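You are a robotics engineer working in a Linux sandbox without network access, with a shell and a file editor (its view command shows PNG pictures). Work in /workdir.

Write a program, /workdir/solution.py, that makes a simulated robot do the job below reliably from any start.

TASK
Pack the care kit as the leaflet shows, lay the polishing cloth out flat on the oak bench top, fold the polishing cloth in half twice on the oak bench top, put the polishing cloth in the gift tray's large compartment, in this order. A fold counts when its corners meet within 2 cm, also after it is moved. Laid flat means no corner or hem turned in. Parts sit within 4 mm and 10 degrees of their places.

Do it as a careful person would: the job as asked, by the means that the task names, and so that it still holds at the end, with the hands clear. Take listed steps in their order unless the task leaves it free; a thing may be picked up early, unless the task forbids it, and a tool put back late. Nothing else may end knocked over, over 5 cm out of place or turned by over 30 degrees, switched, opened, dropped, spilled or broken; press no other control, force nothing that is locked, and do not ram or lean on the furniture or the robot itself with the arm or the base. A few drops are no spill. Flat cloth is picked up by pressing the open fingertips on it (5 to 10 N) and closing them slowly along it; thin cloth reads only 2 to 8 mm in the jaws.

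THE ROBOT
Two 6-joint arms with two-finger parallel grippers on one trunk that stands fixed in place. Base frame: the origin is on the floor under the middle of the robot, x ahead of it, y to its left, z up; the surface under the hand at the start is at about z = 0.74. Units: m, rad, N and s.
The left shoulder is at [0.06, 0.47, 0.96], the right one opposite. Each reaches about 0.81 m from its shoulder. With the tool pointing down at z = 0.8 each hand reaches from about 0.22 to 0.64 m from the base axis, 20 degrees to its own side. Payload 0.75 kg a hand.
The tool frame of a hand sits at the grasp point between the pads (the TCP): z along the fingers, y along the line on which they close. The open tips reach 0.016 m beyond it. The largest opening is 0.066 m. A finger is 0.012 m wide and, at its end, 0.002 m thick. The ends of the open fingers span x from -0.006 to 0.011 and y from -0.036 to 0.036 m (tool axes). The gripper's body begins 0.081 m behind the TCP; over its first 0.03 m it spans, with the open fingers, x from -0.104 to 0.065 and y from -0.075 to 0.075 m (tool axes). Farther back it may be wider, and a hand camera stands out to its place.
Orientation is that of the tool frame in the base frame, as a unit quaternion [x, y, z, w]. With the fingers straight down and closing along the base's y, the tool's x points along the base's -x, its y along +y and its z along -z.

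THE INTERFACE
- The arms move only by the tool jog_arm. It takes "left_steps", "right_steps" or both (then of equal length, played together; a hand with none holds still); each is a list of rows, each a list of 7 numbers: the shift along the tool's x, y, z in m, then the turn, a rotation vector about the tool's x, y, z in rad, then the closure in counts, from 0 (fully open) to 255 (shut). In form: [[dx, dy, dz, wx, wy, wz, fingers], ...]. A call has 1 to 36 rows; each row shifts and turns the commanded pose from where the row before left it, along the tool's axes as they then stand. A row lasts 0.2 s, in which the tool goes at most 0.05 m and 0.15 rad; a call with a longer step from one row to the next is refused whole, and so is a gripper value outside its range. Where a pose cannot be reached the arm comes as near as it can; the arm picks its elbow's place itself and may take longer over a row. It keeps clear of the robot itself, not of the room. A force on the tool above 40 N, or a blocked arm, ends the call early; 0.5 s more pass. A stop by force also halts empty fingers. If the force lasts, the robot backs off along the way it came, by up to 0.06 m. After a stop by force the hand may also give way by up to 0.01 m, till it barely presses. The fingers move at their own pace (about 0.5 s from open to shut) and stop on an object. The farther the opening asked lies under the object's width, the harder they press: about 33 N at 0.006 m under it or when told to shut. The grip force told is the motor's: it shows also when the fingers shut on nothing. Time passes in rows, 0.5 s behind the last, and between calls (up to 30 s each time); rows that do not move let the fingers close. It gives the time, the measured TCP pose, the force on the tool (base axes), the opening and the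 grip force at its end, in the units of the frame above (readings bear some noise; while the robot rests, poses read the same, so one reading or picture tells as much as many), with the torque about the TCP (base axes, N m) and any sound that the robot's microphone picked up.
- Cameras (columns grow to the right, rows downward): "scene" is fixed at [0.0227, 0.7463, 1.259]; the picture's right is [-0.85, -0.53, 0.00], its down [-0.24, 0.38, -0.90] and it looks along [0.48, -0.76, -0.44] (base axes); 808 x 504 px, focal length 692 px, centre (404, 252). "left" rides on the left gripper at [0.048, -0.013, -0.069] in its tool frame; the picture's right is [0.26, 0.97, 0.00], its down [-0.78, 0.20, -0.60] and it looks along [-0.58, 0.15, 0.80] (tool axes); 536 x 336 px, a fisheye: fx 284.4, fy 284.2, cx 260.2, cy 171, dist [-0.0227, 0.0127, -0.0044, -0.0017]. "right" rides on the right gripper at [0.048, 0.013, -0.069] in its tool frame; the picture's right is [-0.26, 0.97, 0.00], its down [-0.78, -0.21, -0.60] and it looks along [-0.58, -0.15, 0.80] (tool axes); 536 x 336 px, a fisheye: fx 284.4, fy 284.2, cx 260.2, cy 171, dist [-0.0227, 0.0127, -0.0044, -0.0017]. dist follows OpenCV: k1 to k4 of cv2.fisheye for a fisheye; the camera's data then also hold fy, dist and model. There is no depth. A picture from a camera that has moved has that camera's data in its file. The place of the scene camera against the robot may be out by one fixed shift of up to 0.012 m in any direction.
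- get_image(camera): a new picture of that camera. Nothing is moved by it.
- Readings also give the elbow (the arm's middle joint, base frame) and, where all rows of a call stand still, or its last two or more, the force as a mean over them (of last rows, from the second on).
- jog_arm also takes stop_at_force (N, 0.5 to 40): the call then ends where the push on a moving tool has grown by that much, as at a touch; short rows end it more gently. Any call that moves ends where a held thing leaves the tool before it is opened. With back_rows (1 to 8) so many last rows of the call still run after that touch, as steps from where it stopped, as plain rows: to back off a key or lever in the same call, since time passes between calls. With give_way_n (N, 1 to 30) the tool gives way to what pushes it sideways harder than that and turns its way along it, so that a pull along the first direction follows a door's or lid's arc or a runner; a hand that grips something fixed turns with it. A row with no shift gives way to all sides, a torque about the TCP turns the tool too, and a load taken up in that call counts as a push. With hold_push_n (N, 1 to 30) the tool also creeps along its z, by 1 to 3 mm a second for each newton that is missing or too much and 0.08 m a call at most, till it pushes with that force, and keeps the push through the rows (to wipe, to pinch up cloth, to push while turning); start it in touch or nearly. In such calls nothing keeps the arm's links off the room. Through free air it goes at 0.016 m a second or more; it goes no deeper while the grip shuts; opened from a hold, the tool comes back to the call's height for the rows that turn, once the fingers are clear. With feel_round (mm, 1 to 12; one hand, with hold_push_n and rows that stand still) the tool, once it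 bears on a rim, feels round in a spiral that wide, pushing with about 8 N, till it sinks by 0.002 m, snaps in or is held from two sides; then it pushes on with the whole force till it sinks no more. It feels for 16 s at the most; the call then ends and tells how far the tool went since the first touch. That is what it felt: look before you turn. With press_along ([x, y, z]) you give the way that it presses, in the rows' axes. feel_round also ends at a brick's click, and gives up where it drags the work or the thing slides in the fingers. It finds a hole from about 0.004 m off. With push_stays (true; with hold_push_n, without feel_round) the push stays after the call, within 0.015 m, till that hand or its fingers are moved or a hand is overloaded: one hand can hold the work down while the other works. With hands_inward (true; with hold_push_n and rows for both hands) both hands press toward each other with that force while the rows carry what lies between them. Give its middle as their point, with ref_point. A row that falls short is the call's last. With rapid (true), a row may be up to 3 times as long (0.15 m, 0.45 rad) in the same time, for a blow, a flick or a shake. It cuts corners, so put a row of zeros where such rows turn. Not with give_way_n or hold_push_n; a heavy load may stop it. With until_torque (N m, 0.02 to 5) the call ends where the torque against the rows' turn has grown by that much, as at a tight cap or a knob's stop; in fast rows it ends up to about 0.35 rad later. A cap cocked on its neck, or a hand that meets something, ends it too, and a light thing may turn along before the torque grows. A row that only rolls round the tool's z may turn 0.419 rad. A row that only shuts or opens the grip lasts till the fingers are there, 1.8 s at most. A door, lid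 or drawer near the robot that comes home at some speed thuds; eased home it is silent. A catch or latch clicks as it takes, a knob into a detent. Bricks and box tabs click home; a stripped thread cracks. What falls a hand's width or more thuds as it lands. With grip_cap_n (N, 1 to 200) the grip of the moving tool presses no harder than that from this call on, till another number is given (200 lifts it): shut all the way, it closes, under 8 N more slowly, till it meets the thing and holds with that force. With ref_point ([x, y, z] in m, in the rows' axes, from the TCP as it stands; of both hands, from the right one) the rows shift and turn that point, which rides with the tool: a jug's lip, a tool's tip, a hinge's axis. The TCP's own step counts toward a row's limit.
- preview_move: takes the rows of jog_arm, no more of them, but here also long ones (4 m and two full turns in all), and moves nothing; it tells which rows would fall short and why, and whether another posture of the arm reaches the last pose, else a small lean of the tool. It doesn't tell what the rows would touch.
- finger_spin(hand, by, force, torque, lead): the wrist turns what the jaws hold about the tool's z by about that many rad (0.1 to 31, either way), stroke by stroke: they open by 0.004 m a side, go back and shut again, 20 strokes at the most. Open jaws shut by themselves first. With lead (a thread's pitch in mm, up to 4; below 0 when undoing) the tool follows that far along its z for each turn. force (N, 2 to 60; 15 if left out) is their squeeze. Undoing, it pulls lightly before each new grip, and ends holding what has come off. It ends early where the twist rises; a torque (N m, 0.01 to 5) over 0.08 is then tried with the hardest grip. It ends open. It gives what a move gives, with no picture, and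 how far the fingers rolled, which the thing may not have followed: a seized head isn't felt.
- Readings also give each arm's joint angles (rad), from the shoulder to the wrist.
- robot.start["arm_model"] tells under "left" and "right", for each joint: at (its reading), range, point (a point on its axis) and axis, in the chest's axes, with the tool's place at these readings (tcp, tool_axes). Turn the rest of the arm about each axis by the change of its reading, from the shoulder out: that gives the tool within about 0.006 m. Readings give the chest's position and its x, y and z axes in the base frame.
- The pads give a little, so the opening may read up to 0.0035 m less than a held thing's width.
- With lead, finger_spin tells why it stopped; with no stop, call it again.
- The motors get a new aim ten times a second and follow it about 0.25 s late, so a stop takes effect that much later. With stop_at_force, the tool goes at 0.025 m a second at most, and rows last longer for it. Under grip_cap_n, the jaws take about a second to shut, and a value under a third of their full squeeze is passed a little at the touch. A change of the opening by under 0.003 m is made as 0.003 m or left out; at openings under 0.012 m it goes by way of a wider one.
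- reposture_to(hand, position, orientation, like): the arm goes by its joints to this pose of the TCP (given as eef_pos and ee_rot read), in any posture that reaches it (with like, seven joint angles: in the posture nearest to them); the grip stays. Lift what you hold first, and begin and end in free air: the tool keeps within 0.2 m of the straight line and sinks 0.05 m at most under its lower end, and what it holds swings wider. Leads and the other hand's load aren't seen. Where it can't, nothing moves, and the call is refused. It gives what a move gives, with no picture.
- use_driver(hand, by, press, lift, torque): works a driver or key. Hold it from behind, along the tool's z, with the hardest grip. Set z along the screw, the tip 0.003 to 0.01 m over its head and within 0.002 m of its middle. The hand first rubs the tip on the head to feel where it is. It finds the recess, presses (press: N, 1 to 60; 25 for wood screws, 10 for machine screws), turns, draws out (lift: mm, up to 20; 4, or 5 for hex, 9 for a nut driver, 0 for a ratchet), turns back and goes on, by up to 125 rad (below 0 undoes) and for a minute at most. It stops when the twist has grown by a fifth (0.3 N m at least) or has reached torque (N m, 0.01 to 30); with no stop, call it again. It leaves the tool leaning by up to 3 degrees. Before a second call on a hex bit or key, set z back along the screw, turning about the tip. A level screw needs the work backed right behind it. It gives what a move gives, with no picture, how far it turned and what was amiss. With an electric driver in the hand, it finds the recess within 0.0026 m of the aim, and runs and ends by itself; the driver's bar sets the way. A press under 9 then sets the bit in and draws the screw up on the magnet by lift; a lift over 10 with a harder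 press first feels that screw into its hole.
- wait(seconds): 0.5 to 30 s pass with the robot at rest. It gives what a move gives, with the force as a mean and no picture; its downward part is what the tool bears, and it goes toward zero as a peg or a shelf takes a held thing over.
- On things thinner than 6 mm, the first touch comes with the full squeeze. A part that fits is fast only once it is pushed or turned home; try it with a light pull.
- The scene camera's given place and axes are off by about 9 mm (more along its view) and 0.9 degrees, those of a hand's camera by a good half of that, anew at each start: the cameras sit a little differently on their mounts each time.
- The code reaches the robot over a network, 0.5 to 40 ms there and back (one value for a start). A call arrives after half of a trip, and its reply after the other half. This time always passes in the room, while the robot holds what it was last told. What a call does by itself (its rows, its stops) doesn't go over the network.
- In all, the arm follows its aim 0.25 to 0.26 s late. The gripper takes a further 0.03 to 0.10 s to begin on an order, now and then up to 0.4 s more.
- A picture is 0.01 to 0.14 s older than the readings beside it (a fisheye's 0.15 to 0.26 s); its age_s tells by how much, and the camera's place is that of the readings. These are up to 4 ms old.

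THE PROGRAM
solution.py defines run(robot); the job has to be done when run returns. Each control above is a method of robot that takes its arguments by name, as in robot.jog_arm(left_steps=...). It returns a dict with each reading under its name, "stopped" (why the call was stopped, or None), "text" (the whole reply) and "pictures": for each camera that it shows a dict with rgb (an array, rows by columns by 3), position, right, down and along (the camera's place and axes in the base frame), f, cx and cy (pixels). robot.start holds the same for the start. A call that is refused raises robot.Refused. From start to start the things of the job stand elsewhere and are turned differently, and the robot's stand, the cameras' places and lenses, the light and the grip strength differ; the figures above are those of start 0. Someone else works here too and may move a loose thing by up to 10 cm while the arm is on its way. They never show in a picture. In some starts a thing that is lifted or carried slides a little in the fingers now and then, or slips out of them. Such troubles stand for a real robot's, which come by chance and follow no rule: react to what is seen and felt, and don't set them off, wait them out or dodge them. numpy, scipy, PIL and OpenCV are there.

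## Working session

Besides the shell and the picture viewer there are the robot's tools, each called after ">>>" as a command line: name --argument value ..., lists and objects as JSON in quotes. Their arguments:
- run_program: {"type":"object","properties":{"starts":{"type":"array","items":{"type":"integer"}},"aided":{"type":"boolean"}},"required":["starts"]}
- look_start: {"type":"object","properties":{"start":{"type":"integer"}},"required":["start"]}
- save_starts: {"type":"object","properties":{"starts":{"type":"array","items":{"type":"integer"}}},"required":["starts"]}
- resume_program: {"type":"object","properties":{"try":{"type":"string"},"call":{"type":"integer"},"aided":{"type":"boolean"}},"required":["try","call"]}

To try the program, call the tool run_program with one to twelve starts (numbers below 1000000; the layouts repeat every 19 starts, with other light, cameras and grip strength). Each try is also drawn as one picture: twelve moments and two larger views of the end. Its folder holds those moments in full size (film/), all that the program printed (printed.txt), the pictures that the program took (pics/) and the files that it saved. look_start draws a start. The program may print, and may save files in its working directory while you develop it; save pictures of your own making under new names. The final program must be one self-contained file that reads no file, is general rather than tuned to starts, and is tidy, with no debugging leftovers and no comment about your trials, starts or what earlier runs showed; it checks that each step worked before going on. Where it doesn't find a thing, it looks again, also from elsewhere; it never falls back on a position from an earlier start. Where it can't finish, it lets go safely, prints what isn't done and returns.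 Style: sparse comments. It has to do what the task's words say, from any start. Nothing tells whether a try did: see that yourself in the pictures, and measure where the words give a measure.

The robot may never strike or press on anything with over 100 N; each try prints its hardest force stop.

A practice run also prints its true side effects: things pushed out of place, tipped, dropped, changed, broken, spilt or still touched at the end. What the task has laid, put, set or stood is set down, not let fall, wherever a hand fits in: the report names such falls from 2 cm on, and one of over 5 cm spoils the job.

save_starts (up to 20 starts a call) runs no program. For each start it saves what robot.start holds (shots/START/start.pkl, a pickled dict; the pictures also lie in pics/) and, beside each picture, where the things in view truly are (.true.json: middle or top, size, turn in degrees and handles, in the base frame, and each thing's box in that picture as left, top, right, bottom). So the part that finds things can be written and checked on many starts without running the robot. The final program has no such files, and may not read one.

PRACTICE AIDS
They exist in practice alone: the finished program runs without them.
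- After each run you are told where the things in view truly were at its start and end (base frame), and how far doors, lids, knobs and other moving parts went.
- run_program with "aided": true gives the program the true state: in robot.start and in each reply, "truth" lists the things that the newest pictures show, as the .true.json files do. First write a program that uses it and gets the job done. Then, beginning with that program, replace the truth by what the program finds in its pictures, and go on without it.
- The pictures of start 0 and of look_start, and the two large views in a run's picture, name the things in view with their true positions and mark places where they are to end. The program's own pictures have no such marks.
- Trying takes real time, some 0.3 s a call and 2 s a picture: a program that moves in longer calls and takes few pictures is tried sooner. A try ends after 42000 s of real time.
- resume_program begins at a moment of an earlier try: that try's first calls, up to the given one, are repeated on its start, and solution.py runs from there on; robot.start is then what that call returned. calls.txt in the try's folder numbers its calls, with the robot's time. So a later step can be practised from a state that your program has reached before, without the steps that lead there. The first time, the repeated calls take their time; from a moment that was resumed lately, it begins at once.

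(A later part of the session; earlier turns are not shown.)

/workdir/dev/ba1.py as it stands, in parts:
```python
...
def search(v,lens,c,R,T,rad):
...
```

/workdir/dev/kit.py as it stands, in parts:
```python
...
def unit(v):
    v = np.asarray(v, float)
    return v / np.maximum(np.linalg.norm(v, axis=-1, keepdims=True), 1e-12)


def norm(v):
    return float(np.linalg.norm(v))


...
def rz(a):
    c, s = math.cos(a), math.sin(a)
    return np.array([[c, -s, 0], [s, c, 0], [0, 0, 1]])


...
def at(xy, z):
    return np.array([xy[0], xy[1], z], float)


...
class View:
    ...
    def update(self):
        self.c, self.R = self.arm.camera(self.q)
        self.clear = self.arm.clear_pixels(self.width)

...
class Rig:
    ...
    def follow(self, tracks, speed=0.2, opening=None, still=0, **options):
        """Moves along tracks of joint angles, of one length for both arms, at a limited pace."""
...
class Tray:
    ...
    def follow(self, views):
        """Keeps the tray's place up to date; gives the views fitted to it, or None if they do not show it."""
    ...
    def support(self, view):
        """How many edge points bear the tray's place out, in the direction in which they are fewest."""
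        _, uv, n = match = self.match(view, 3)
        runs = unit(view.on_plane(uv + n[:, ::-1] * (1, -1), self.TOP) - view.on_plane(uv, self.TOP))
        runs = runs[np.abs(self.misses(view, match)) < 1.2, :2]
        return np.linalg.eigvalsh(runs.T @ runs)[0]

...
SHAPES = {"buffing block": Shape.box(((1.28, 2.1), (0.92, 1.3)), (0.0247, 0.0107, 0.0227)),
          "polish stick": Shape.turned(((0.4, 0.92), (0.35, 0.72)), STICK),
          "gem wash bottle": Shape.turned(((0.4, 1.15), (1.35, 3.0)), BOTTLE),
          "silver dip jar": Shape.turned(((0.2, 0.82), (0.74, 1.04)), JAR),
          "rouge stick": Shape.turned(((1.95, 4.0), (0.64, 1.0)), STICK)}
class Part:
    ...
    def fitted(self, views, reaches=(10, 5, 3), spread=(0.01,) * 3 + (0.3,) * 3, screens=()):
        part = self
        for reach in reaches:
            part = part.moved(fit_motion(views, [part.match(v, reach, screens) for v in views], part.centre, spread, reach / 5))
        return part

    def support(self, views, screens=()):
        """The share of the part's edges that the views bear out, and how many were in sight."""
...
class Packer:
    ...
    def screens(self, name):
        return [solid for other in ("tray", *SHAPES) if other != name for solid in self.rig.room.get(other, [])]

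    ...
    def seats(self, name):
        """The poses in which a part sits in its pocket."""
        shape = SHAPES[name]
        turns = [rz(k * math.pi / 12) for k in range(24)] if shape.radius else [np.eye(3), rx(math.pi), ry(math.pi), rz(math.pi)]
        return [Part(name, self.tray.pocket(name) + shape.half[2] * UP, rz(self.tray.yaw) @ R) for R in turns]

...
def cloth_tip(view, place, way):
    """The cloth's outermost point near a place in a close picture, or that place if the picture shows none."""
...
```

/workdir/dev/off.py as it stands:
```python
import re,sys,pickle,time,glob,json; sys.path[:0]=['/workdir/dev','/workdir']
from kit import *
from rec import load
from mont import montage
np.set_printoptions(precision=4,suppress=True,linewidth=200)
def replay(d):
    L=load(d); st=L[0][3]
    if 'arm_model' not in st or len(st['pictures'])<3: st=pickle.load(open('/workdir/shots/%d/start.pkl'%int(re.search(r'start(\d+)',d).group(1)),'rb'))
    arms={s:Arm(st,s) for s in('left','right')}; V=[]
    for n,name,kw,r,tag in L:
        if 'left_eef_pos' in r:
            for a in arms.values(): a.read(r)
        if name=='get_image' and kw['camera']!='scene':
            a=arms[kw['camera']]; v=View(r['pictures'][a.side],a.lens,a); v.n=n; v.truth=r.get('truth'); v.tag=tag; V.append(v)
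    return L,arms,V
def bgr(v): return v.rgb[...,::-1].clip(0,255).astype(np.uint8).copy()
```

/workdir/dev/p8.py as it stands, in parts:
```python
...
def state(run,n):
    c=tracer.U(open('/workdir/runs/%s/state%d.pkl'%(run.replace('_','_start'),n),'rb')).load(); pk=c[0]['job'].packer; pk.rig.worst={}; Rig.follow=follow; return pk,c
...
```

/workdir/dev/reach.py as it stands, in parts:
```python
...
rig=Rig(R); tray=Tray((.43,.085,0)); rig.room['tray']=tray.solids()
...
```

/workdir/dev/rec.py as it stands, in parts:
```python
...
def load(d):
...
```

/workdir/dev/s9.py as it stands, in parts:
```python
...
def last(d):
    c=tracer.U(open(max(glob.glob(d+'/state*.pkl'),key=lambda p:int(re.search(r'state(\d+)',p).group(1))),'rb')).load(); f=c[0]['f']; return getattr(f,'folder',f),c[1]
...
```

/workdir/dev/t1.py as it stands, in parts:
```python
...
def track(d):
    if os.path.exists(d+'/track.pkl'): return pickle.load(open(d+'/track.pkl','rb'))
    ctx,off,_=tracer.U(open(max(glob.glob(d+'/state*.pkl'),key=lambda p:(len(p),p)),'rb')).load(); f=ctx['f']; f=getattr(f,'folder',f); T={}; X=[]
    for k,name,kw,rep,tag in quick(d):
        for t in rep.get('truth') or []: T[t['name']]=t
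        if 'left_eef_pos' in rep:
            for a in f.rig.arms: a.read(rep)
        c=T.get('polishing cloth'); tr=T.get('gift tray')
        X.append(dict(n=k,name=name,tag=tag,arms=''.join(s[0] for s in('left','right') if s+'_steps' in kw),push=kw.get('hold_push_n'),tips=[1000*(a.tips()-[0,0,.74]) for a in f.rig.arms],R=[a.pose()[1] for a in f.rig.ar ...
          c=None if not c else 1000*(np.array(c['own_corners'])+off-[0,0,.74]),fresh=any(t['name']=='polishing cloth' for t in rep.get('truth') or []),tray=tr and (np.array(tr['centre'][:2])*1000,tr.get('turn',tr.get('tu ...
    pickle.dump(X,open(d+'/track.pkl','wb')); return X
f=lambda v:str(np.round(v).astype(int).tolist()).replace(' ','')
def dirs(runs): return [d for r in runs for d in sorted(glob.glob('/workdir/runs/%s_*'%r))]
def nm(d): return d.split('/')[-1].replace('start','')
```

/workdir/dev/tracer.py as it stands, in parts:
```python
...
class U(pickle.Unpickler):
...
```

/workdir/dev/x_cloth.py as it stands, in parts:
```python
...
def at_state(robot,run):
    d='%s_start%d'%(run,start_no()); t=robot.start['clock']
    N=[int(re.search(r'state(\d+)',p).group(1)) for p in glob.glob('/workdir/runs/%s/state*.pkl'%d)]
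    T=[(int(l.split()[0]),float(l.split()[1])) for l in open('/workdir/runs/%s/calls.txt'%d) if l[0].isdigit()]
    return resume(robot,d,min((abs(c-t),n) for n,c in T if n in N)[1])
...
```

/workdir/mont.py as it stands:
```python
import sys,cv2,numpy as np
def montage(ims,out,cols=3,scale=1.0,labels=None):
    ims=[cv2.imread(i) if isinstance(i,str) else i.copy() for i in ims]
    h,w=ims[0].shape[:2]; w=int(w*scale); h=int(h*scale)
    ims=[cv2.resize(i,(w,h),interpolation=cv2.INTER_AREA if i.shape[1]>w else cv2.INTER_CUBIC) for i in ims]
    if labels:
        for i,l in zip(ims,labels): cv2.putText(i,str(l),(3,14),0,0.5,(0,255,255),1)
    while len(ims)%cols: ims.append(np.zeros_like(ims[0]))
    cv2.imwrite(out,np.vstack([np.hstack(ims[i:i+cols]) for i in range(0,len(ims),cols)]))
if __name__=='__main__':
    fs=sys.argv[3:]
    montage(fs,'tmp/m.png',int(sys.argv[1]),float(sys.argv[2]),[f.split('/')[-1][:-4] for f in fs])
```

View /workdir/tmp/m.png

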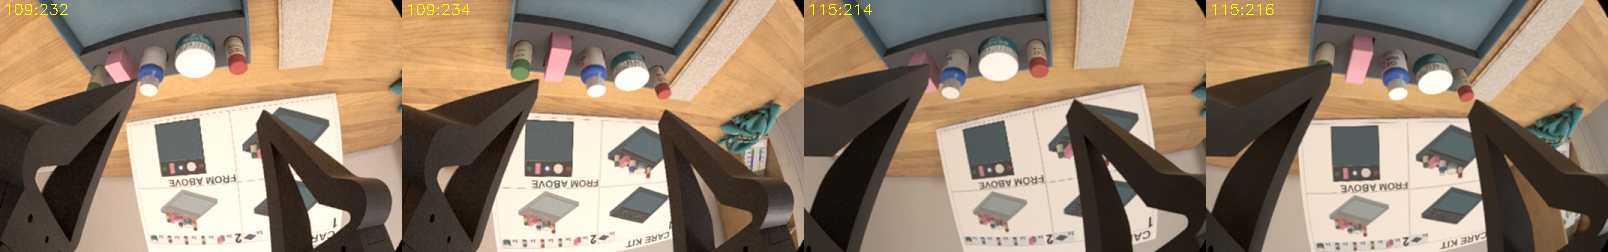

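```bash
cd /workdir; sed -n 1,135p src/h_parts.py
```

```text
class Shape:
    """A part's form, as samples of the edges between its facets; z runs from its foot to its top.

    A sample holds its place, the edge's direction, the way out of its facet, and the normals of that
    facet and of the next; `painted` tells which of the two have the part's own hue.
    """

    def __init__(self, hue, samples, half, profile=np.zeros((1, 3))):
        self.hue, self.half, self.profile, self.radius = np.array(hue), np.array(half), profile, profile[:, 0].max()
        self.samples = np.array([s[:5] for s in samples], float).transpose(1, 0, 2)
        self.painted = np.array([s[5:] for s in samples], bool).T

    @classmethod
    def turned(cls, hue, profile):
        """A round part from rows of height, radius (both in mm) and whether the band below has the hue."""
        points = np.array([(0, 0, 0)] + [(r, 0, z) for z, r, _ in profile]) / 1000
        points[:, 2] -= points[-1, 2] / 2
        runs, painted, y = unit(np.diff(points, axis=0)), [row[2] for row in profile], heading(math.pi / 2)
        normals, samples, step = np.cross(y, runs), [], math.pi / 18
        for i, (run, normal) in enumerate(zip(runs, normals)):
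            places = np.linspace(points[i], points[i + 1], int((points[i + 1] - points[i])[2] / 0.0025) + 1)[1:-1]
            for s in (-1, 1):
                samples += [(p, run, s * y, rz(-s * step / 2) @ normal, rz(s * step / 2) @ normal, painted[i], painted[i])
                            for p in places]
                if 0 <= i + s < len(runs):
                    samples.append((points[i + (s > 0)], y, s * run, normal, normals[i + s], painted[i], painted[i + s]))
        samples = [(*np.array(s[:5]) @ rz(k * step).T, *s[5:]) for k in range(36) for s in samples]
        return cls(hue, samples, (0, 0, points[-1, 2]), points)

    @classmethod
    def box(cls, hue, half):
        samples = []
        for a, b in itertools.permutations(np.vstack([np.eye(3), -np.eye(3)]), 2):
            run = np.cross(a, b)
            shares = np.linspace(-1, 1, int(abs(run @ half) / 0.0012))[1:-1]
            samples += [((a + b + t * run) * half, run, b, a, b, 1, 1) for t in shares]
        return cls(hue, samples, half)

    def has_hue(self, c):
        ratios = (c[..., ::2] + 4) / np.maximum(c[..., 1:2] + 4, 1)
        return ((ratios > self.hue[:, 0]) & (ratios < self.hue[:, 1])).all(-1) & (c.max(-1) > 24)

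    def hides(self, points, eye):
        """Which points of the surface lie behind a wider band."""
        x, y, z = (points + unit(eye - points) * np.array([0.003, 0.007, 0.012, 0.018, 0.026])[:, None, None]).T
        return (np.hypot(x, y) < np.interp(z, self.profile[1:-1, 2], self.profile[1:-1, 0], 0, 0) - 0.0005).any(1)

    def attitudes(self):
        """Orientations spread over all that look different."""
        if self.radius:
            return [rz(yaw) @ ry(tilt) for tilt in np.linspace(0, math.pi, 9)
                    for yaw in np.linspace(0, 2 * math.pi, int(16 * math.sin(tilt)) + 1, endpoint=False)]
        return [rz(yaw) @ turn(tilt) @ rest for yaw in np.arange(8) * math.pi / 8 for tilt in (-0.8, 0, 0.8)
                for turn, rest in ((rx, np.eye(3)), (ry, rx(math.pi / 2)), (ry, ry(math.pi / 2)))]


STICK = [(0, 9.2, 1), (0.9, 10, 1), (20, 10, 1), (50.2, 10, 0), (63.1, 10, 1), (64, 9, 1), (64, 0, 1)]
BOTTLE = [(0, 13.7, 1), (1.5, 14.8, 1), (16, 15, 1), (49.5, 15, 0), (55, 14.3, 1), (61.6, 10, 1), (76, 10, 0), (76, 0, 0)]
JAR = [(0, 21.3, 0), (4.8, 21.9, 0), (32.9, 21.9, 1), (48, 21.8, 0), (48, 0, 0)]
SHAPES = {"buffing block": Shape.box(((1.28, 2.1), (0.92, 1.3)), (0.0247, 0.0107, 0.0227)),
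          "polish stick": Shape.turned(((0.4, 0.92), (0.35, 0.72)), STICK),
          "gem wash bottle": Shape.turned(((0.4, 1.15), (1.35, 3.0)), BOTTLE),
          "silver dip jar": Shape.turned(((0.2, 0.82), (0.74, 1.04)), JAR),
          "rouge stick": Shape.turned(((1.95, 4.0), (0.64, 1.0)), STICK)}


class Part:
    """One of the kit's parts at a pose."""

    def __init__(self, name, centre, R):
        self.name, self.shape, self.centre, self.R = name, SHAPES[name], np.array(centre, float), R

    def moved(self, motion):
        return Part(self.name, self.centre + motion[:3], rot(motion[3:]) @ self.R)

    def seen_from(self, pose):
        return Part(self.name, (self.centre - pose[0]) @ pose[1], pose[1].T @ self.R)

    def carried_by(self, pose):
        return Part(self.name, pose[0] + pose[1] @ self.centre, pose[1] @ self.R)

    def carrier(self, goal):
        """For a part given in tool axes, the tool's pose that brings it to the goal."""
        return goal.centre - goal.R @ self.R.T @ self.centre, goal.R @ self.R.T

    def solid(self):
        return Solid(self.centre, self.R, self.shape.half, self.shape.radius)

    def surface(self):
        return self.centre + self.shape.samples[0, ::7] @ self.R.T

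    def edges(self, view):
        """Places, pixels and normals of the outline and the colour borders; which have the hue inside."""
        (point, run, out, normal, other), (painted, next_painted) = self.shape.samples, self.shape.painted
        eye = (view.c - self.centre) @ self.R
        rim = ((eye - point) * other).sum(1) < 0
        k = np.flatnonzero((((eye - point) * normal).sum(1) > 0) & (rim | painted & ~next_painted))
        if self.shape.radius:
            k = k[~self.shape.hides(point[k], eye)]
        points, out = self.centre + point[k] @ self.R.T, np.where(rim[k, None], normal[k] + other[k], out[k])
        return points, *view.normals(points, run[k] @ self.R.T, out @ self.R.T), painted[k]

    def match(self, view, reach, screens):
        """Model points with the pixels and normals of the edges found for them."""
        (points, uv, n, painted), hue = self.edges(view), self.shape.has_hue

        def accept(a, b, rise):
            return np.where(painted[:, None], hue(a) & (rise > 7), is_pale(a) & (rise > 12) & (reach < 7)) & ~hue(b)
        good, uv = view.find_edges(uv, n, reach, lambda d: np.linalg.norm(d - d.mean(-1, keepdims=True) / 2, axis=-1), accept)
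        good &= view.sees(points, screens)
        return points[good], uv[good], n[good]

    def fitted(self, views, reaches=(10, 5, 3), spread=(0.01,) * 3 + (0.3,) * 3, screens=()):
        part = self
        for reach in reaches:
            part = part.moved(fit_motion(views, [part.match(v, reach, screens) for v in views], part.centre, spread, reach / 5))
        return part

    def support(self, views, screens=()):
        """The share of the part's edges that the views bear out, and how many were in sight."""
        found = expected = 0
        for view in views:
            points, uv, n = self.match(view, 3, screens)
            found += (np.abs(((view.pixels(points) - uv) * n).sum(1)) < 1.5).sum()
            expected += view.sees(self.edges(view)[0], screens).sum()
        return found / max(expected, 1), expected

    @staticmethod
    def sightings(name, views, decoys):
        """The places where most views agree on the part's hue, away from other things that have it."""
        def patches(view):
            count, labels, stats, middles = cv2.connectedComponentsWithStats(
                morph(SHAPES[name].has_hue(view.rgb) & (view.clear > 0), cv2.MORPH_CLOSE, 2).astype(np.uint8))
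```

```bash
cd /workdir/dev; cat > d8.py <<'EOF'
from off import *
import t1,tracer
for d in t1.dirs(sys.argv[1:])[::2]:
    c=tracer.U(open(max(glob.glob(d+'/state*.pkl'),key=lambda p:int(re.search(r'state(\d+)',p).group(1))),'rb')).load(); job=c[0]['job']; pk=job.packer; L,arms,V=replay(d)
    for x in job.rig.arms: arms[x.side].errors=x.errors
    vs=[v for v in V if 18<v.n<=40]; [v.update() for v in vs]; pk.tray.follow(vs); out=[]
    for n in SHAPES:
        s=pk.seats(n)[0]; sc=pk.screens(n); out.append(max(s.fitted(vs[i:i+2],(8,5,3),(.002,.002,.004,.03,.03,.03),sc).support(vs[i:i+2],sc)[0] for i in range(0,10,2)))
    print(t1.nm(d),np.round(out,2))
EOF
python3 d8.py 115; grep -h " kit " ../runs/115_*/log.txt | awk 'NF<10{print $4,$NF}' | sort | awk '{a[$1]=a[$1]" "$2} END{for(k in a) print k,a[k]}'
```

```text
115_106 [0.   0.01 0.02 0.02 0.01]
115_108 [0.   0.03 0.03 0.04 0.01]
115_110 [0.   0.01 0.03 0.02 0.01]
115_112 [0.   0.01 0.02 0.03 0.01]
115_114 [0.   0.03 0.03 0.03 0.01]
115_116 [0.   0.03 0.05 0.02 0.05]
rou  0.26 0.27 0.33 0.36 0.38 0.39 0.40 0.45 0.46 0.50 0.58 0.61
buf  0.35 0.50 0.55 0.57 0.63 0.65 0.73 0.76 0.83 0.85 0.91 1.00
sil  0.32 0.32 0.33 0.35 0.36 0.41 0.44 0.46 0.48 0.50 0.51 0.51 0.52 0.53 0.53 0.54 0.55 0.60 0.61 0.64
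gem  0.31 0.32 0.53 0.55 0.56 0.56 0.58 0.58 0.58 0.63 0.65 0.71
pol  0.14 0.25 0.27 0.28 0.31 0.34 0.36 0.36 0.38 0.39 0.40 0.41 0.43 0.44 0.46 0.50 0.50 0.55 0.56 0.58 0.59 0.59 0.62
```

```bash
cd /workdir/dev; cat > d9.py <<'EOF'
"""take_end stages: near mismatch (c1-c2) before / after take_fold / after lift / at clamp; tips"""
import t1,sys,numpy as np
for d in t1.dirs(sys.argv[1:]):
    X=t1.track(d); I=[i for i,x in enumerate(X) if x['tag']=='take_fold' and x['push'] and x['arms']=='l']
    if not I: continue
    i=I[0]; c=X[i-1]['c']
    if np.linalg.norm(c[1]-c[2])>60 or c[1,0]>c[0,0]: continue
    J=[j for j in range(i,min(len(X),i+30)) if X[j]['tag']=='take_corners']; m=lambda j:'%-13s'%t1.f(X[j]['c'][1]-X[j]['c'][2])
    R=X[i-1]['R'][0]; low=X[i-1]['tips'][0]-R[:,1]*np.sign(R[2,1])*20
    print('%-8s'%t1.nm(d),m(i-1),m(i),m(J[0]),m(J[-1]),'low-c1 %-12s end-c1 %-12s dc1 %-10s w%.1f'%(t1.f(low-c[1]*[1,1,0]),t1.f(X[i]['tips'][0]-c[1]*[1,1,0]),t1.f((X[i]['c'][1]-c[1])[:2]),X[J[0]]['w'][0]),'S' if X[i]['stopped'] else '')
EOF
python3 d9.py 113 114 115; cat u2.py; python3 u2.py 115
```

```text
113_1    [-6,5,-5]     [-7,4,-5]     [-6,5,-4]     [-5,2,-2]     low-c1 [19,144,5]   end-c1 [22,113,6]   dc1 [2,-6]     w2.4 
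113_11   [-7,3,-1]     [-7,3,-1]     [-6,4,-1]     [-8,3,-4]     low-c1 [18,147,5]   end-c1 [19,116,6]   dc1 [2,-5]     w2.5 
113_15   [-9,2,-1]     [-10,2,-1]    [-9,2,-1]     [-8,1,-1]     low-c1 [19,146,7]   end-c1 [20,114,9]   dc1 [2,-5]     w2.1 
113_16   [-5,1,0]      [-4,1,0]      [-5,2,0]      [-9,-2,-8]    low-c1 [15,144,6]   end-c1 [17,112,7]   dc1 [3,-6]     w2.2 
113_17   [-6,10,0]     [-4,7,-1]     [-1,5,-1]     [-1,2,-5]     low-c1 [13,144,5]   end-c1 [15,110,7]   dc1 [2,-4]     w2.5 
113_18   [-4,3,-1]     [-4,4,-1]     [-4,4,0]      [0,0,-2]      low-c1 [17,145,6]   end-c1 [22,113,8]   dc1 [2,-5]     w2.2 
113_5    [2,1,-4]      [2,1,-3]      [2,1,-3]      [-6,2,-12]    low-c1 [9,146,7]    end-c1 [11,115,8]   dc1 [2,-5]     w2.2 
113_6    [2,4,-2]      [2,4,-3]      [2,4,-4]      [3,3,-8]      low-c1 [11,147,6]   end-c1 [14,114,7]   dc1 [2,-3]     w2.3 
113_8    [4,7,-7]      [3,7,-7]      [3,8,-6]      [0,7,-5]      low-c1 [5,139,3]    end-c1 [9,105,4]    dc1 [2,-5]     w2.2 
114_0    [-7,3,-8]     [-7,3,-8]     [-6,3,-7]     [-4,1,1]      low-c1 [20,146,8]   end-c1 [19,116,7]   dc1 [2,-5]     w2.1 
114_10   [-10,1,-10]   [0,-14,-9]    [-5,-13,-13]  [4,0,-15]     low-c1 [14,146,6]   end-c1 [15,111,9]   dc1 [0,-3]     w3.1 
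114_12   [-12,7,-6]    [-12,7,-6]    [-9,5,-4]     [-10,7,-3]    low-c1 [20,141,6]   end-c1 [23,108,7]   dc1 [3,-8]     w2.2 
114_15   [-9,4,1]      [-9,4,1]      [-8,5,2]      [-5,2,6]      low-c1 [19,144,8]   end-c1 [20,114,9]   dc1 [1,-4]     w2.3 
114_16   [-6,0,-5]     [-6,1,-5]     [-6,1,-5]     [-9,1,-2]     low-c1 [14,149,6]   end-c1 [18,116,7]   dc1 [1,0]      w2.2 
114_2    [-13,4,-3]    [-12,3,-2]    [-10,2,-1]    [-10,1,-1]    low-c1 [20,141,7]   end-c1 [23,109,8]   dc1 [3,-7]     w2.3 
114_3    [-6,4,-4]     [-6,4,-3]     [-5,4,-3]     [-5,2,-1]     low-c1 [14,146,7]   end-c1 [21,114,8]   dc1 [2,-4]     w2.2 
114_4    [-12,3,-10]   [-8,2,-9]     [-9,3,-10]    [-13,6,-12]   low-c1 [25,128,7]   end-c1 [24,93,11]   dc1 [1,-3]     w2.7 
114_5    [-11,4,-6]    [-11,2,-6]    [-13,3,-9]    [-10,3,-4]    low-c1 [14,145,6]   end-c1 [18,111,7]   dc1 [3,-7]     w2.2 
114_7    [-4,4,-5]     [-6,3,-6]     [-5,5,-5]     [-4,3,0]      low-c1 [15,144,7]   end-c1 [17,112,8]   dc1 [2,-7]     w2.5 
115_106  [-11,8,0]     [-11,8,1]     [-10,8,0]     [-2,1,2]      low-c1 [11,141,4]   end-c1 [12,109,5]   dc1 [3,-7]     w2.4 
115_107  [0,-2,-6]     [1,-2,-5]     [0,-1,-6]     [-12,0,-16]   low-c1 [22,148,5]   end-c1 [25,115,6]   dc1 [3,-6]     w2.1 
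115_108  [-6,3,-5]     [-7,2,-5]     [-7,3,-3]     [-7,2,-2]     low-c1 [18,145,5]   end-c1 [21,114,5]   dc1 [2,-5]     w2.4 
115_109  [5,0,-2]      [6,0,-3]      [5,1,-3]      [3,4,-10]     low-c1 [13,147,6]   end-c1 [18,115,8]   dc1 [2,-3]     w2.2 
115_110  [-9,1,-5]     [-9,2,-5]     [-10,2,-6]    [-3,-1,-1]    low-c1 [26,143,7]   end-c1 [24,111,7]   dc1 [3,-6]     w2.2 
115_111  [-8,2,-3]     [-9,2,-3]     [-8,3,-3]     [-5,0,0]      low-c1 [21,143,6]   end-c1 [23,111,7]   dc1 [2,-7]     w2.5 
115_112  [-7,15,0]     [-7,20,0]     [-6,24,0]     [16,24,-8]    low-c1 [23,132,5]   end-c1 [24,97,8]    dc1 [-3,5]     w3.2 
115_113  [-8,7,-1]     [-8,8,-1]     [-7,7,-2]     [-8,5,-8]     low-c1 [17,149,6]   end-c1 [19,117,7]   dc1 [2,-5]     w2.2 
115_114  [-11,3,-10]   [-12,2,-11]   [-12,3,-11]   [-12,2,-6]    low-c1 [22,147,6]   end-c1 [24,117,6]   dc1 [1,-3]     w2.3 
115_115  [-6,-2,-4]    [-6,-1,-4]    [-5,-1,-3]    [-3,-2,-3]    low-c1 [11,147,5]   end-c1 [14,114,8]   dc1 [-4,4]     w7.1 
115_116  [-8,4,-5]     [-9,4,-5]     [-8,5,-3]     [-8,3,-4]     low-c1 [18,142,5]   end-c1 [24,110,5]   dc1 [3,-7]     w2.0 
115_117  [-24,32,-10]  [-24,33,-10]  [-26,36,-12]  [4,30,1]      low-c1 [26,121,7]   end-c1 [32,88,8]    dc1 [0,0]      w2.4 
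"""per-corner offsets (L2,L3,L4 - L1) in F2's frame through turn, take_fold, stow, pat (changes)"""
import re,glob,sys,numpy as np
def C(l): return np.array(eval(re.search(r'\[\[\S*\]\]',l).group(0)),float)
f=lambda v:str(np.round(v).astype(int).tolist()).replace(' ','').replace('],[',' ').strip('[]').ljust(20)
X=[]
for run in sys.argv[1:]:
  for d in sorted(glob.glob('/workdir/runs/%s_*'%run)):
    L=open(d+'/log.txt').read().split('\n'); g=lambda p:[l for l in L if p in l and 'RAISED' not in l and '[[' in l]
    if not g('stow@') or not g('take_end@'): continue
    i=L.index(g('take_end@')[-1]); s=C([l for l in L[:i] if 'take_fold@' in l][-1]); o=np.argsort(s[:,0]); r=[]
    L4,L3=sorted(o[:2],key=lambda i:s[i,2]); L1=[i for i in o[2:] if (i-L4)%2][0]; L2=[i for i in o[2:] if i!=L1][0]
    for l,M in ((g('second_fold@')[-1],0),(g('turn@')[-1],1),(g('take_fold@')[-1],1),(g('stow@')[-1],1),(g('see@')[-1],1)):
        c=C(l); e=(c-c[L1])[[L2,L3,L4],:2]; r.append(np.c_[-e[:,0]*0-e[:,1],e[:,0]] if M else e)
    X.append(r); print(d.split('/')[-1].replace('start','').ljust(7),f(r[0]),*map(f,np.diff(r,axis=0)),f(r[-1]),g('take_fold@')[-1].split()[4][-3:])
X=np.array(X); D=np.diff(X,axis=1)
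for n,o in(('mean',np.mean),('sd',np.std)): print(n.ljust(7),f(o(X[:,0],0)),*map(f,o(D,0)),f(o(X[:,-1],0)))
115_106 -3,-3 3,7 2,6        1,0 -2,0 -1,0        -1,0 -4,-2 -1,0      0,-1 -8,-8 -1,-1     1,0 0,-1 0,-1        -2,-4 -11,-4 -1,4    8.3
115_107 -5,4 12,8 1,1        -1,-1 -2,1 -1,-1     0,0 -2,-2 -5,-2      0,0 -4,-5 1,-5       0,0 2,0 1,-1         -6,3 6,2 -3,-8       8.7
115_108 3,8 8,7 11,7         -2,0 -3,0 -4,0       0,0 -2,-1 -4,-1      5,-1 3,0 4,0         0,0 5,-2 4,-2        6,7 11,4 11,4        8.7
115_110 1,6 7,8 5,5          -2,-1 -3,0 -2,-1     0,1 0,1 -4,2         0,0 -5,-2 -11,-10    1,0 1,-1 1,0         0,6 0,6 -11,-4       8.3
115_111 1,7 3,6 2,4          -1,0 -2,0 -1,0       0,0 0,0 -3,0         0,1 -1,-1 -7,-6      0,-1 0,0 0,0         0,7 0,5 -9,-2        8.8
115_113 0,5 5,9 2,8          -1,0 -2,0 -3,-1      0,0 -1,1 -1,1        1,1 0,-2 -6,-6       0,0 1,0 0,0          0,6 3,8 -8,2         8.6
115_114 2,6 1,14 11,13       -3,0 -11,-4 -6,-2    0,0 -6,1 -7,-1       -1,0 3,5 5,6         0,0 2,1 2,2          -2,6 -11,17 5,18     6.6
115_115 0,7 4,14 6,7         -2,0 -6,-1 -2,-3     1,1 -1,1 -4,1        -1,0 4,-3 7,-3       0,0 -1,-2 3,-2       -2,8 0,9 10,0        6.1
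115_116 5,7 1,7 7,7          -2,2 -2,0 -2,1       1,0 0,0 -2,0         -3,0 -2,-1 -9,-8     0,0 3,0 1,-1         1,9 0,6 -5,-1        8.8
115_117 8,-12 22,-1 23,-1    3,1 6,0 1,2          -1,0 -1,1 -13,-4     0,0 2,-2 -4,-6       0,0 0,0 0,0          10,-11 29,-2 7,-9    6.8
mean    1,4 7,8 7,6          -1,0 -3,0 -2,0       0,0 -2,0 -4,0        0,0 -1,-2 -2,-4      0,0 1,0 1,0          0,4 3,5 0,0         
sd      4,6 6,4 6,4          2,1 4,1 2,1          1,0 2,1 3,2          2,1 4,3 6,4          0,0 2,1 1,1          4,6 11,6 8,7        
```

```bash
cd /workdir/dev; cat u5.py; cat > d10.py <<'EOF'
"""F2 landing: perceived tip - L1, reached tips - perceived"""
from off import *
import t1
from s9 import last
print('        tip-L1  L2-L1 | tips-tip before, after last move | L1 moved | left-right')
for d in t1.dirs(sys.argv[1:]):
    X=t1.track(d); I=[i for i,x in enumerate(X) if x['tag']=='second_fold' and x['arms']=='lr']
    if len(I)<6: continue
    i=I[3]; f,off=last(d); L,arms,V=replay(d)
    for x in f.rig.arms: arms[x.side].errors=x.errors
    v=[v for v in V if v.n==X[i-1]['n']][0]; v.update(); c=X[i-1]['c']; w=unit(np.array([1,-1,0.]))
    tip=1000*cloth_tip(v,at(c[0]/1000,0),rz(.15)@w); F=lambda p:'%-10s'%t1.f(p[:2])
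    print('%-8s'%t1.nm(d),F(tip-c[0]),F(c[3]-c[0]),'|',F(X[i-1]['tips'][1]-tip),F(X[i]['tips'][1]-tip),'%2d'%X[i]['tips'][1][2],'|',F(X[i+1]['c'][0]-c[0]),F(X[i]['tips'][0]-X[i]['tips'][1]),'L3-L1 rel/open/end',*['%-12s'%t1.f(X[j]['c'][2]-X[j]['c'][0]) for j in(i+1,I[4],I[5]+3)],'L4',*['%-12s'%t1.f(X[j]['c'][1]-X[j]['c'][0]) for j in(i+1,I[5]+3)],flush=True)
EOF
(python3 d10.py 114 > ../tmp/a.txt & python3 d10.py 115 > ../tmp/b.txt; wait); cat ../tmp/a.txt; tail -n +2 ../tmp/b.txt
```

```text
"""F2 perception vs truth: corner before, after slide, in release picture; tracking error"""
from off import *
import t1,copy
from s9 import last
from t1 import f as F
rows=[];ims=[];labs=[]
for d in t1.dirs(sys.argv[1:]):
    X=t1.track(d); S=[x for x in X if x['tag']=='second_fold' and x['name']=='jog_arm']
    if len(S)<5: continue
    f,off=last(d); L,arms,V=replay(d)
    for x in f.rig.arms: arms[x.side].errors=x.errors
    a=S[-3]; vs=[v for v in V if v.n<=a['n']+1]; see=[v for v in vs if v.tag=='see'][-3:]; sf=[v for v in vs if v.tag=='second_fold']
    for v in see+sf: v.update()
    o=Outline(see); ahead,out=f.axes(o); corner=o.corner(ahead,out); hem=unit(o.corner(ahead,-out)-corner)
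    c0=[x for x in X if x['n']==see[-1].n][0]['c']; far=np.argsort(c0[:,0])[2:]; T=lambda c:np.array([c[far,0].max(),c[far,1].min()])
    mv=o.slide(sf[-3:-1],ahead,.07,.23); c1=[x for x in X if x['n']==sf[-2].n][0]['c']
    inset=.033 if '111' in d else .026
    aim=mv(corner+inset*hem-.023*ahead)
    v=sf[-1]; ys,xs=np.nonzero(morph(is_cloth(v.rgb),cv2.MORPH_OPEN,1)&morph(is_wood(v.rgb),cv2.MORPH_DILATE,3)&(v.clear>0)); P=v.on_plane(np.c_[xs,ys],.742); P=P[np.linalg.norm(P[:,:2]-mv(corner)[:2],axis=1)<.03]; P=P if len(P) else np.zeros((1,3)); m2=mv; im=bgr(v); [cv2.circle(im,tuple(v.pixels(c/1000+[0,0,.74]).astype(int).tolist()),2,(0,255,0) if i in far else (0,0,255),-1) for i,c in enumerate(a["c"])]; cv2.circle(im,tuple(v.pixels(at(mv(corner),.742)).astype(int).tolist()),3,(255,255,0),1); ims.append(im[:180,100:420]); labs.append(t1.nm(d))
    row=[1000*corner[:2]-T(c0),1000*mv(corner)[:2]-T(c1),T(a['c'])-T(c1),a['tips'][1][:2]-1000*aim[:2],1000*np.array([P[:,0].max(),P[:,1].min()])-T(a['c']),1000*P[np.argmax(P@(ahead+out))][:2]-T(a['c']),1000*m2(corner)[:2]-T(a['c'])]
    rows.append(row); print(t1.nm(d).ljust(7),*[F(v).ljust(9) for v in row],'%.2f %.2f'%(o.yaw(),bearing(mv(corner+ahead)-mv(corner))))
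print('        before    slide     moved     track     corner    tip       slide2')
for o in (np.mean,np.std): print('       ',*[str(np.round(v,1).tolist()).replace(' ','').ljust(9) for v in o(rows,0)])
montage(ims,'/workdir/tmp/m.png',5,1,labs)
        tip-L1  L2-L1 | tips-tip before, after last move | L1 moved | left-right
114_0    [0,3]      [0,8]      | [-25,41]   [-13,36]   14 | [1,0]      [19,88]    L3-L1 rel/open/end [0,9,13]     [2,10,11]    [5,10,12]    L4 [0,10,24]    [5,7,14]    
114_10   [-5,4]     [-14,-2]   | [-30,30]   [-15,35]   13 | [-2,1]     [17,82]    L3-L1 rel/open/end [11,30,33]   [8,30,40]    [23,23,-1]   L4 [2,18,24]    [-1,3,7]    
114_12   [0,3]      [2,7]      | [-21,44]   [-9,37]    13 | [-2,-1]    [25,88]    L3-L1 rel/open/end [8,13,13]    [9,13,15]    [10,10,2]    L4 [6,15,25]    [8,8,10]    
114_13   [12,-8]    [-17,-10]  | [-31,27]   [-20,33]   12 | [17,7]     [2,70]     L3-L1 rel/open/end [-3,-20,-25] [1,-14,-23]  [-10,-15,6]  L4 [-109,30,-27] [-115,35,3] 
114_15   [0,4]      [3,6]      | [-22,45]   [-12,38]   14 | [0,0]      [24,87]    L3-L1 rel/open/end [2,9,10]     [1,8,15]     [3,6,4]      L4 [6,11,19]    [1,4,5]     
114_16   [-2,2]     [-2,7]     | [-27,43]   [-15,35]   13 | [0,-1]     [16,89]    L3-L1 rel/open/end [-3,7,13]    [-2,5,14]    [-1,4,3]     L4 [0,6,20]     [-1,1,9]    
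114_2    [-2,3]     [-2,3]     | [-28,36]   [-14,37]   14 | [-1,0]     [20,87]    L3-L1 rel/open/end [-6,8,16]    [-1,8,13]    [2,8,8]      L4 [-3,7,23]    [2,4,11]    
114_3    [-2,6]     [-4,7]     | [-32,37]   [-14,34]   13 | [0,0]      [20,84]    L3-L1 rel/open/end [1,6,16]     [2,7,15]     [2,2,3]      L4 [1,8,24]     [1,2,7]     
114_4    [1,4]      [1,8]      | [-21,49]   [-10,44]   13 | [2,0]      [23,68]    L3-L1 rel/open/end [1,22,17]    [-4,23,19]   [35,32,0]    L4 [-82,88,28]  [-77,75,26] 
114_5    [-3,5]     [2,7]      | [-26,37]   [-13,37]   15 | [-1,1]     [19,88]    L3-L1 rel/open/end [4,12,11]    [5,11,11]    [5,9,2]      L4 [4,12,21]    [4,7,5]     
114_7    [-2,4]     [5,10]     | [-25,41]   [-11,38]   14 | [-1,0]     [26,86]    L3-L1 rel/open/end [6,8,15]     [13,11,14]   [21,12,6]    L4 [5,9,23]     [16,10,13]  
115_106  [-2,3]     [3,3]      | [-27,39]   [-14,36]   13 | [0,0]      [22,89]    L3-L1 rel/open/end [3,12,9]     [2,12,17]    [5,9,2]      L4 [5,14,17]    [6,10,4]    
115_107  [6,6]      [-5,4]     | [-30,42]   [-16,34]   14 | [0,0]      [15,86]    L3-L1 rel/open/end [10,11,15]   [7,7,14]     [12,8,5]     L4 [-1,2,21]    [1,1,8]     
115_108  [1,3]      [2,8]      | [-25,35]   [-18,33]   13 | [0,0]      [14,88]    L3-L1 rel/open/end [-3,5,16]    [0,7,18]     [8,7,15]     L4 [0,6,24]     [11,7,17]   
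115_109  [3,3]      [-19,-9]   | [-34,28]   [-14,37]   13 | [0,0]      [20,89]    L3-L1 rel/open/end [5,13,24]    [8,14,27]    [29,22,8]    L4 [-4,10,22]   [7,11,10]   
115_110  [3,4]      [0,7]      | [-26,44]   [-13,37]   13 | [1,0]      [23,87]    L3-L1 rel/open/end [1,9,11]     [2,9,16]     [7,8,4]      L4 [0,8,23]     [5,5,7]     
115_111  [2,2]      [0,8]      | [-26,42]   [-14,36]   13 | [-1,0]     [20,89]    L3-L1 rel/open/end [-1,9,14]    [1,8,13]     [3,6,4]      L4 [0,8,23]     [2,4,6]     
115_112  [11,7]     [7,5]      | [-23,33]   [-11,28]   13 | [-1,1]     [30,77]    L3-L1 rel/open/end [13,4,17]    [9,5,26]     [24,3,6]     L4 [-5,24,8]    [18,25,18]  
115_113  [0,7]      [0,5]      | [-23,44]   [-14,37]   13 | [-1,1]     [22,89]    L3-L1 rel/open/end [4,13,13]    [5,12,15]    [5,9,3]      L4 [-1,12,23]   [2,8,7]     
115_114  [5,9]      [0,6]      | [-24,42]   [-13,39]   13 | [0,1]      [25,86]    L3-L1 rel/open/end [2,16,12]    [-3,12,12]   [1,14,16]    L4 [2,15,23]    [11,13,22]  
115_115  [-4,4]     [-1,9]     | [-29,34]   [-17,37]   14 | [2,0]      [12,81]    L3-L1 rel/open/end [-2,14,16]   [-3,17,21]   [4,14,5]     L4 [-4,9,25]    [6,7,13]    
115_116  [1,3]      [5,8]      | [-25,35]   [-15,35]   13 | [0,1]      [16,89]    L3-L1 rel/open/end [1,9,13]     [0,7,12]     [1,7,10]     L4 [0,9,25]     [7,7,16]    
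115_117  [16,2]     [14,0]     | [-27,40]   [-10,35]   13 | [0,-1]     [27,86]    L3-L1 rel/open/end [19,8,23]    [10,13,21]   [47,14,13]   L4 [11,37,20]   [61,39,16]  
```

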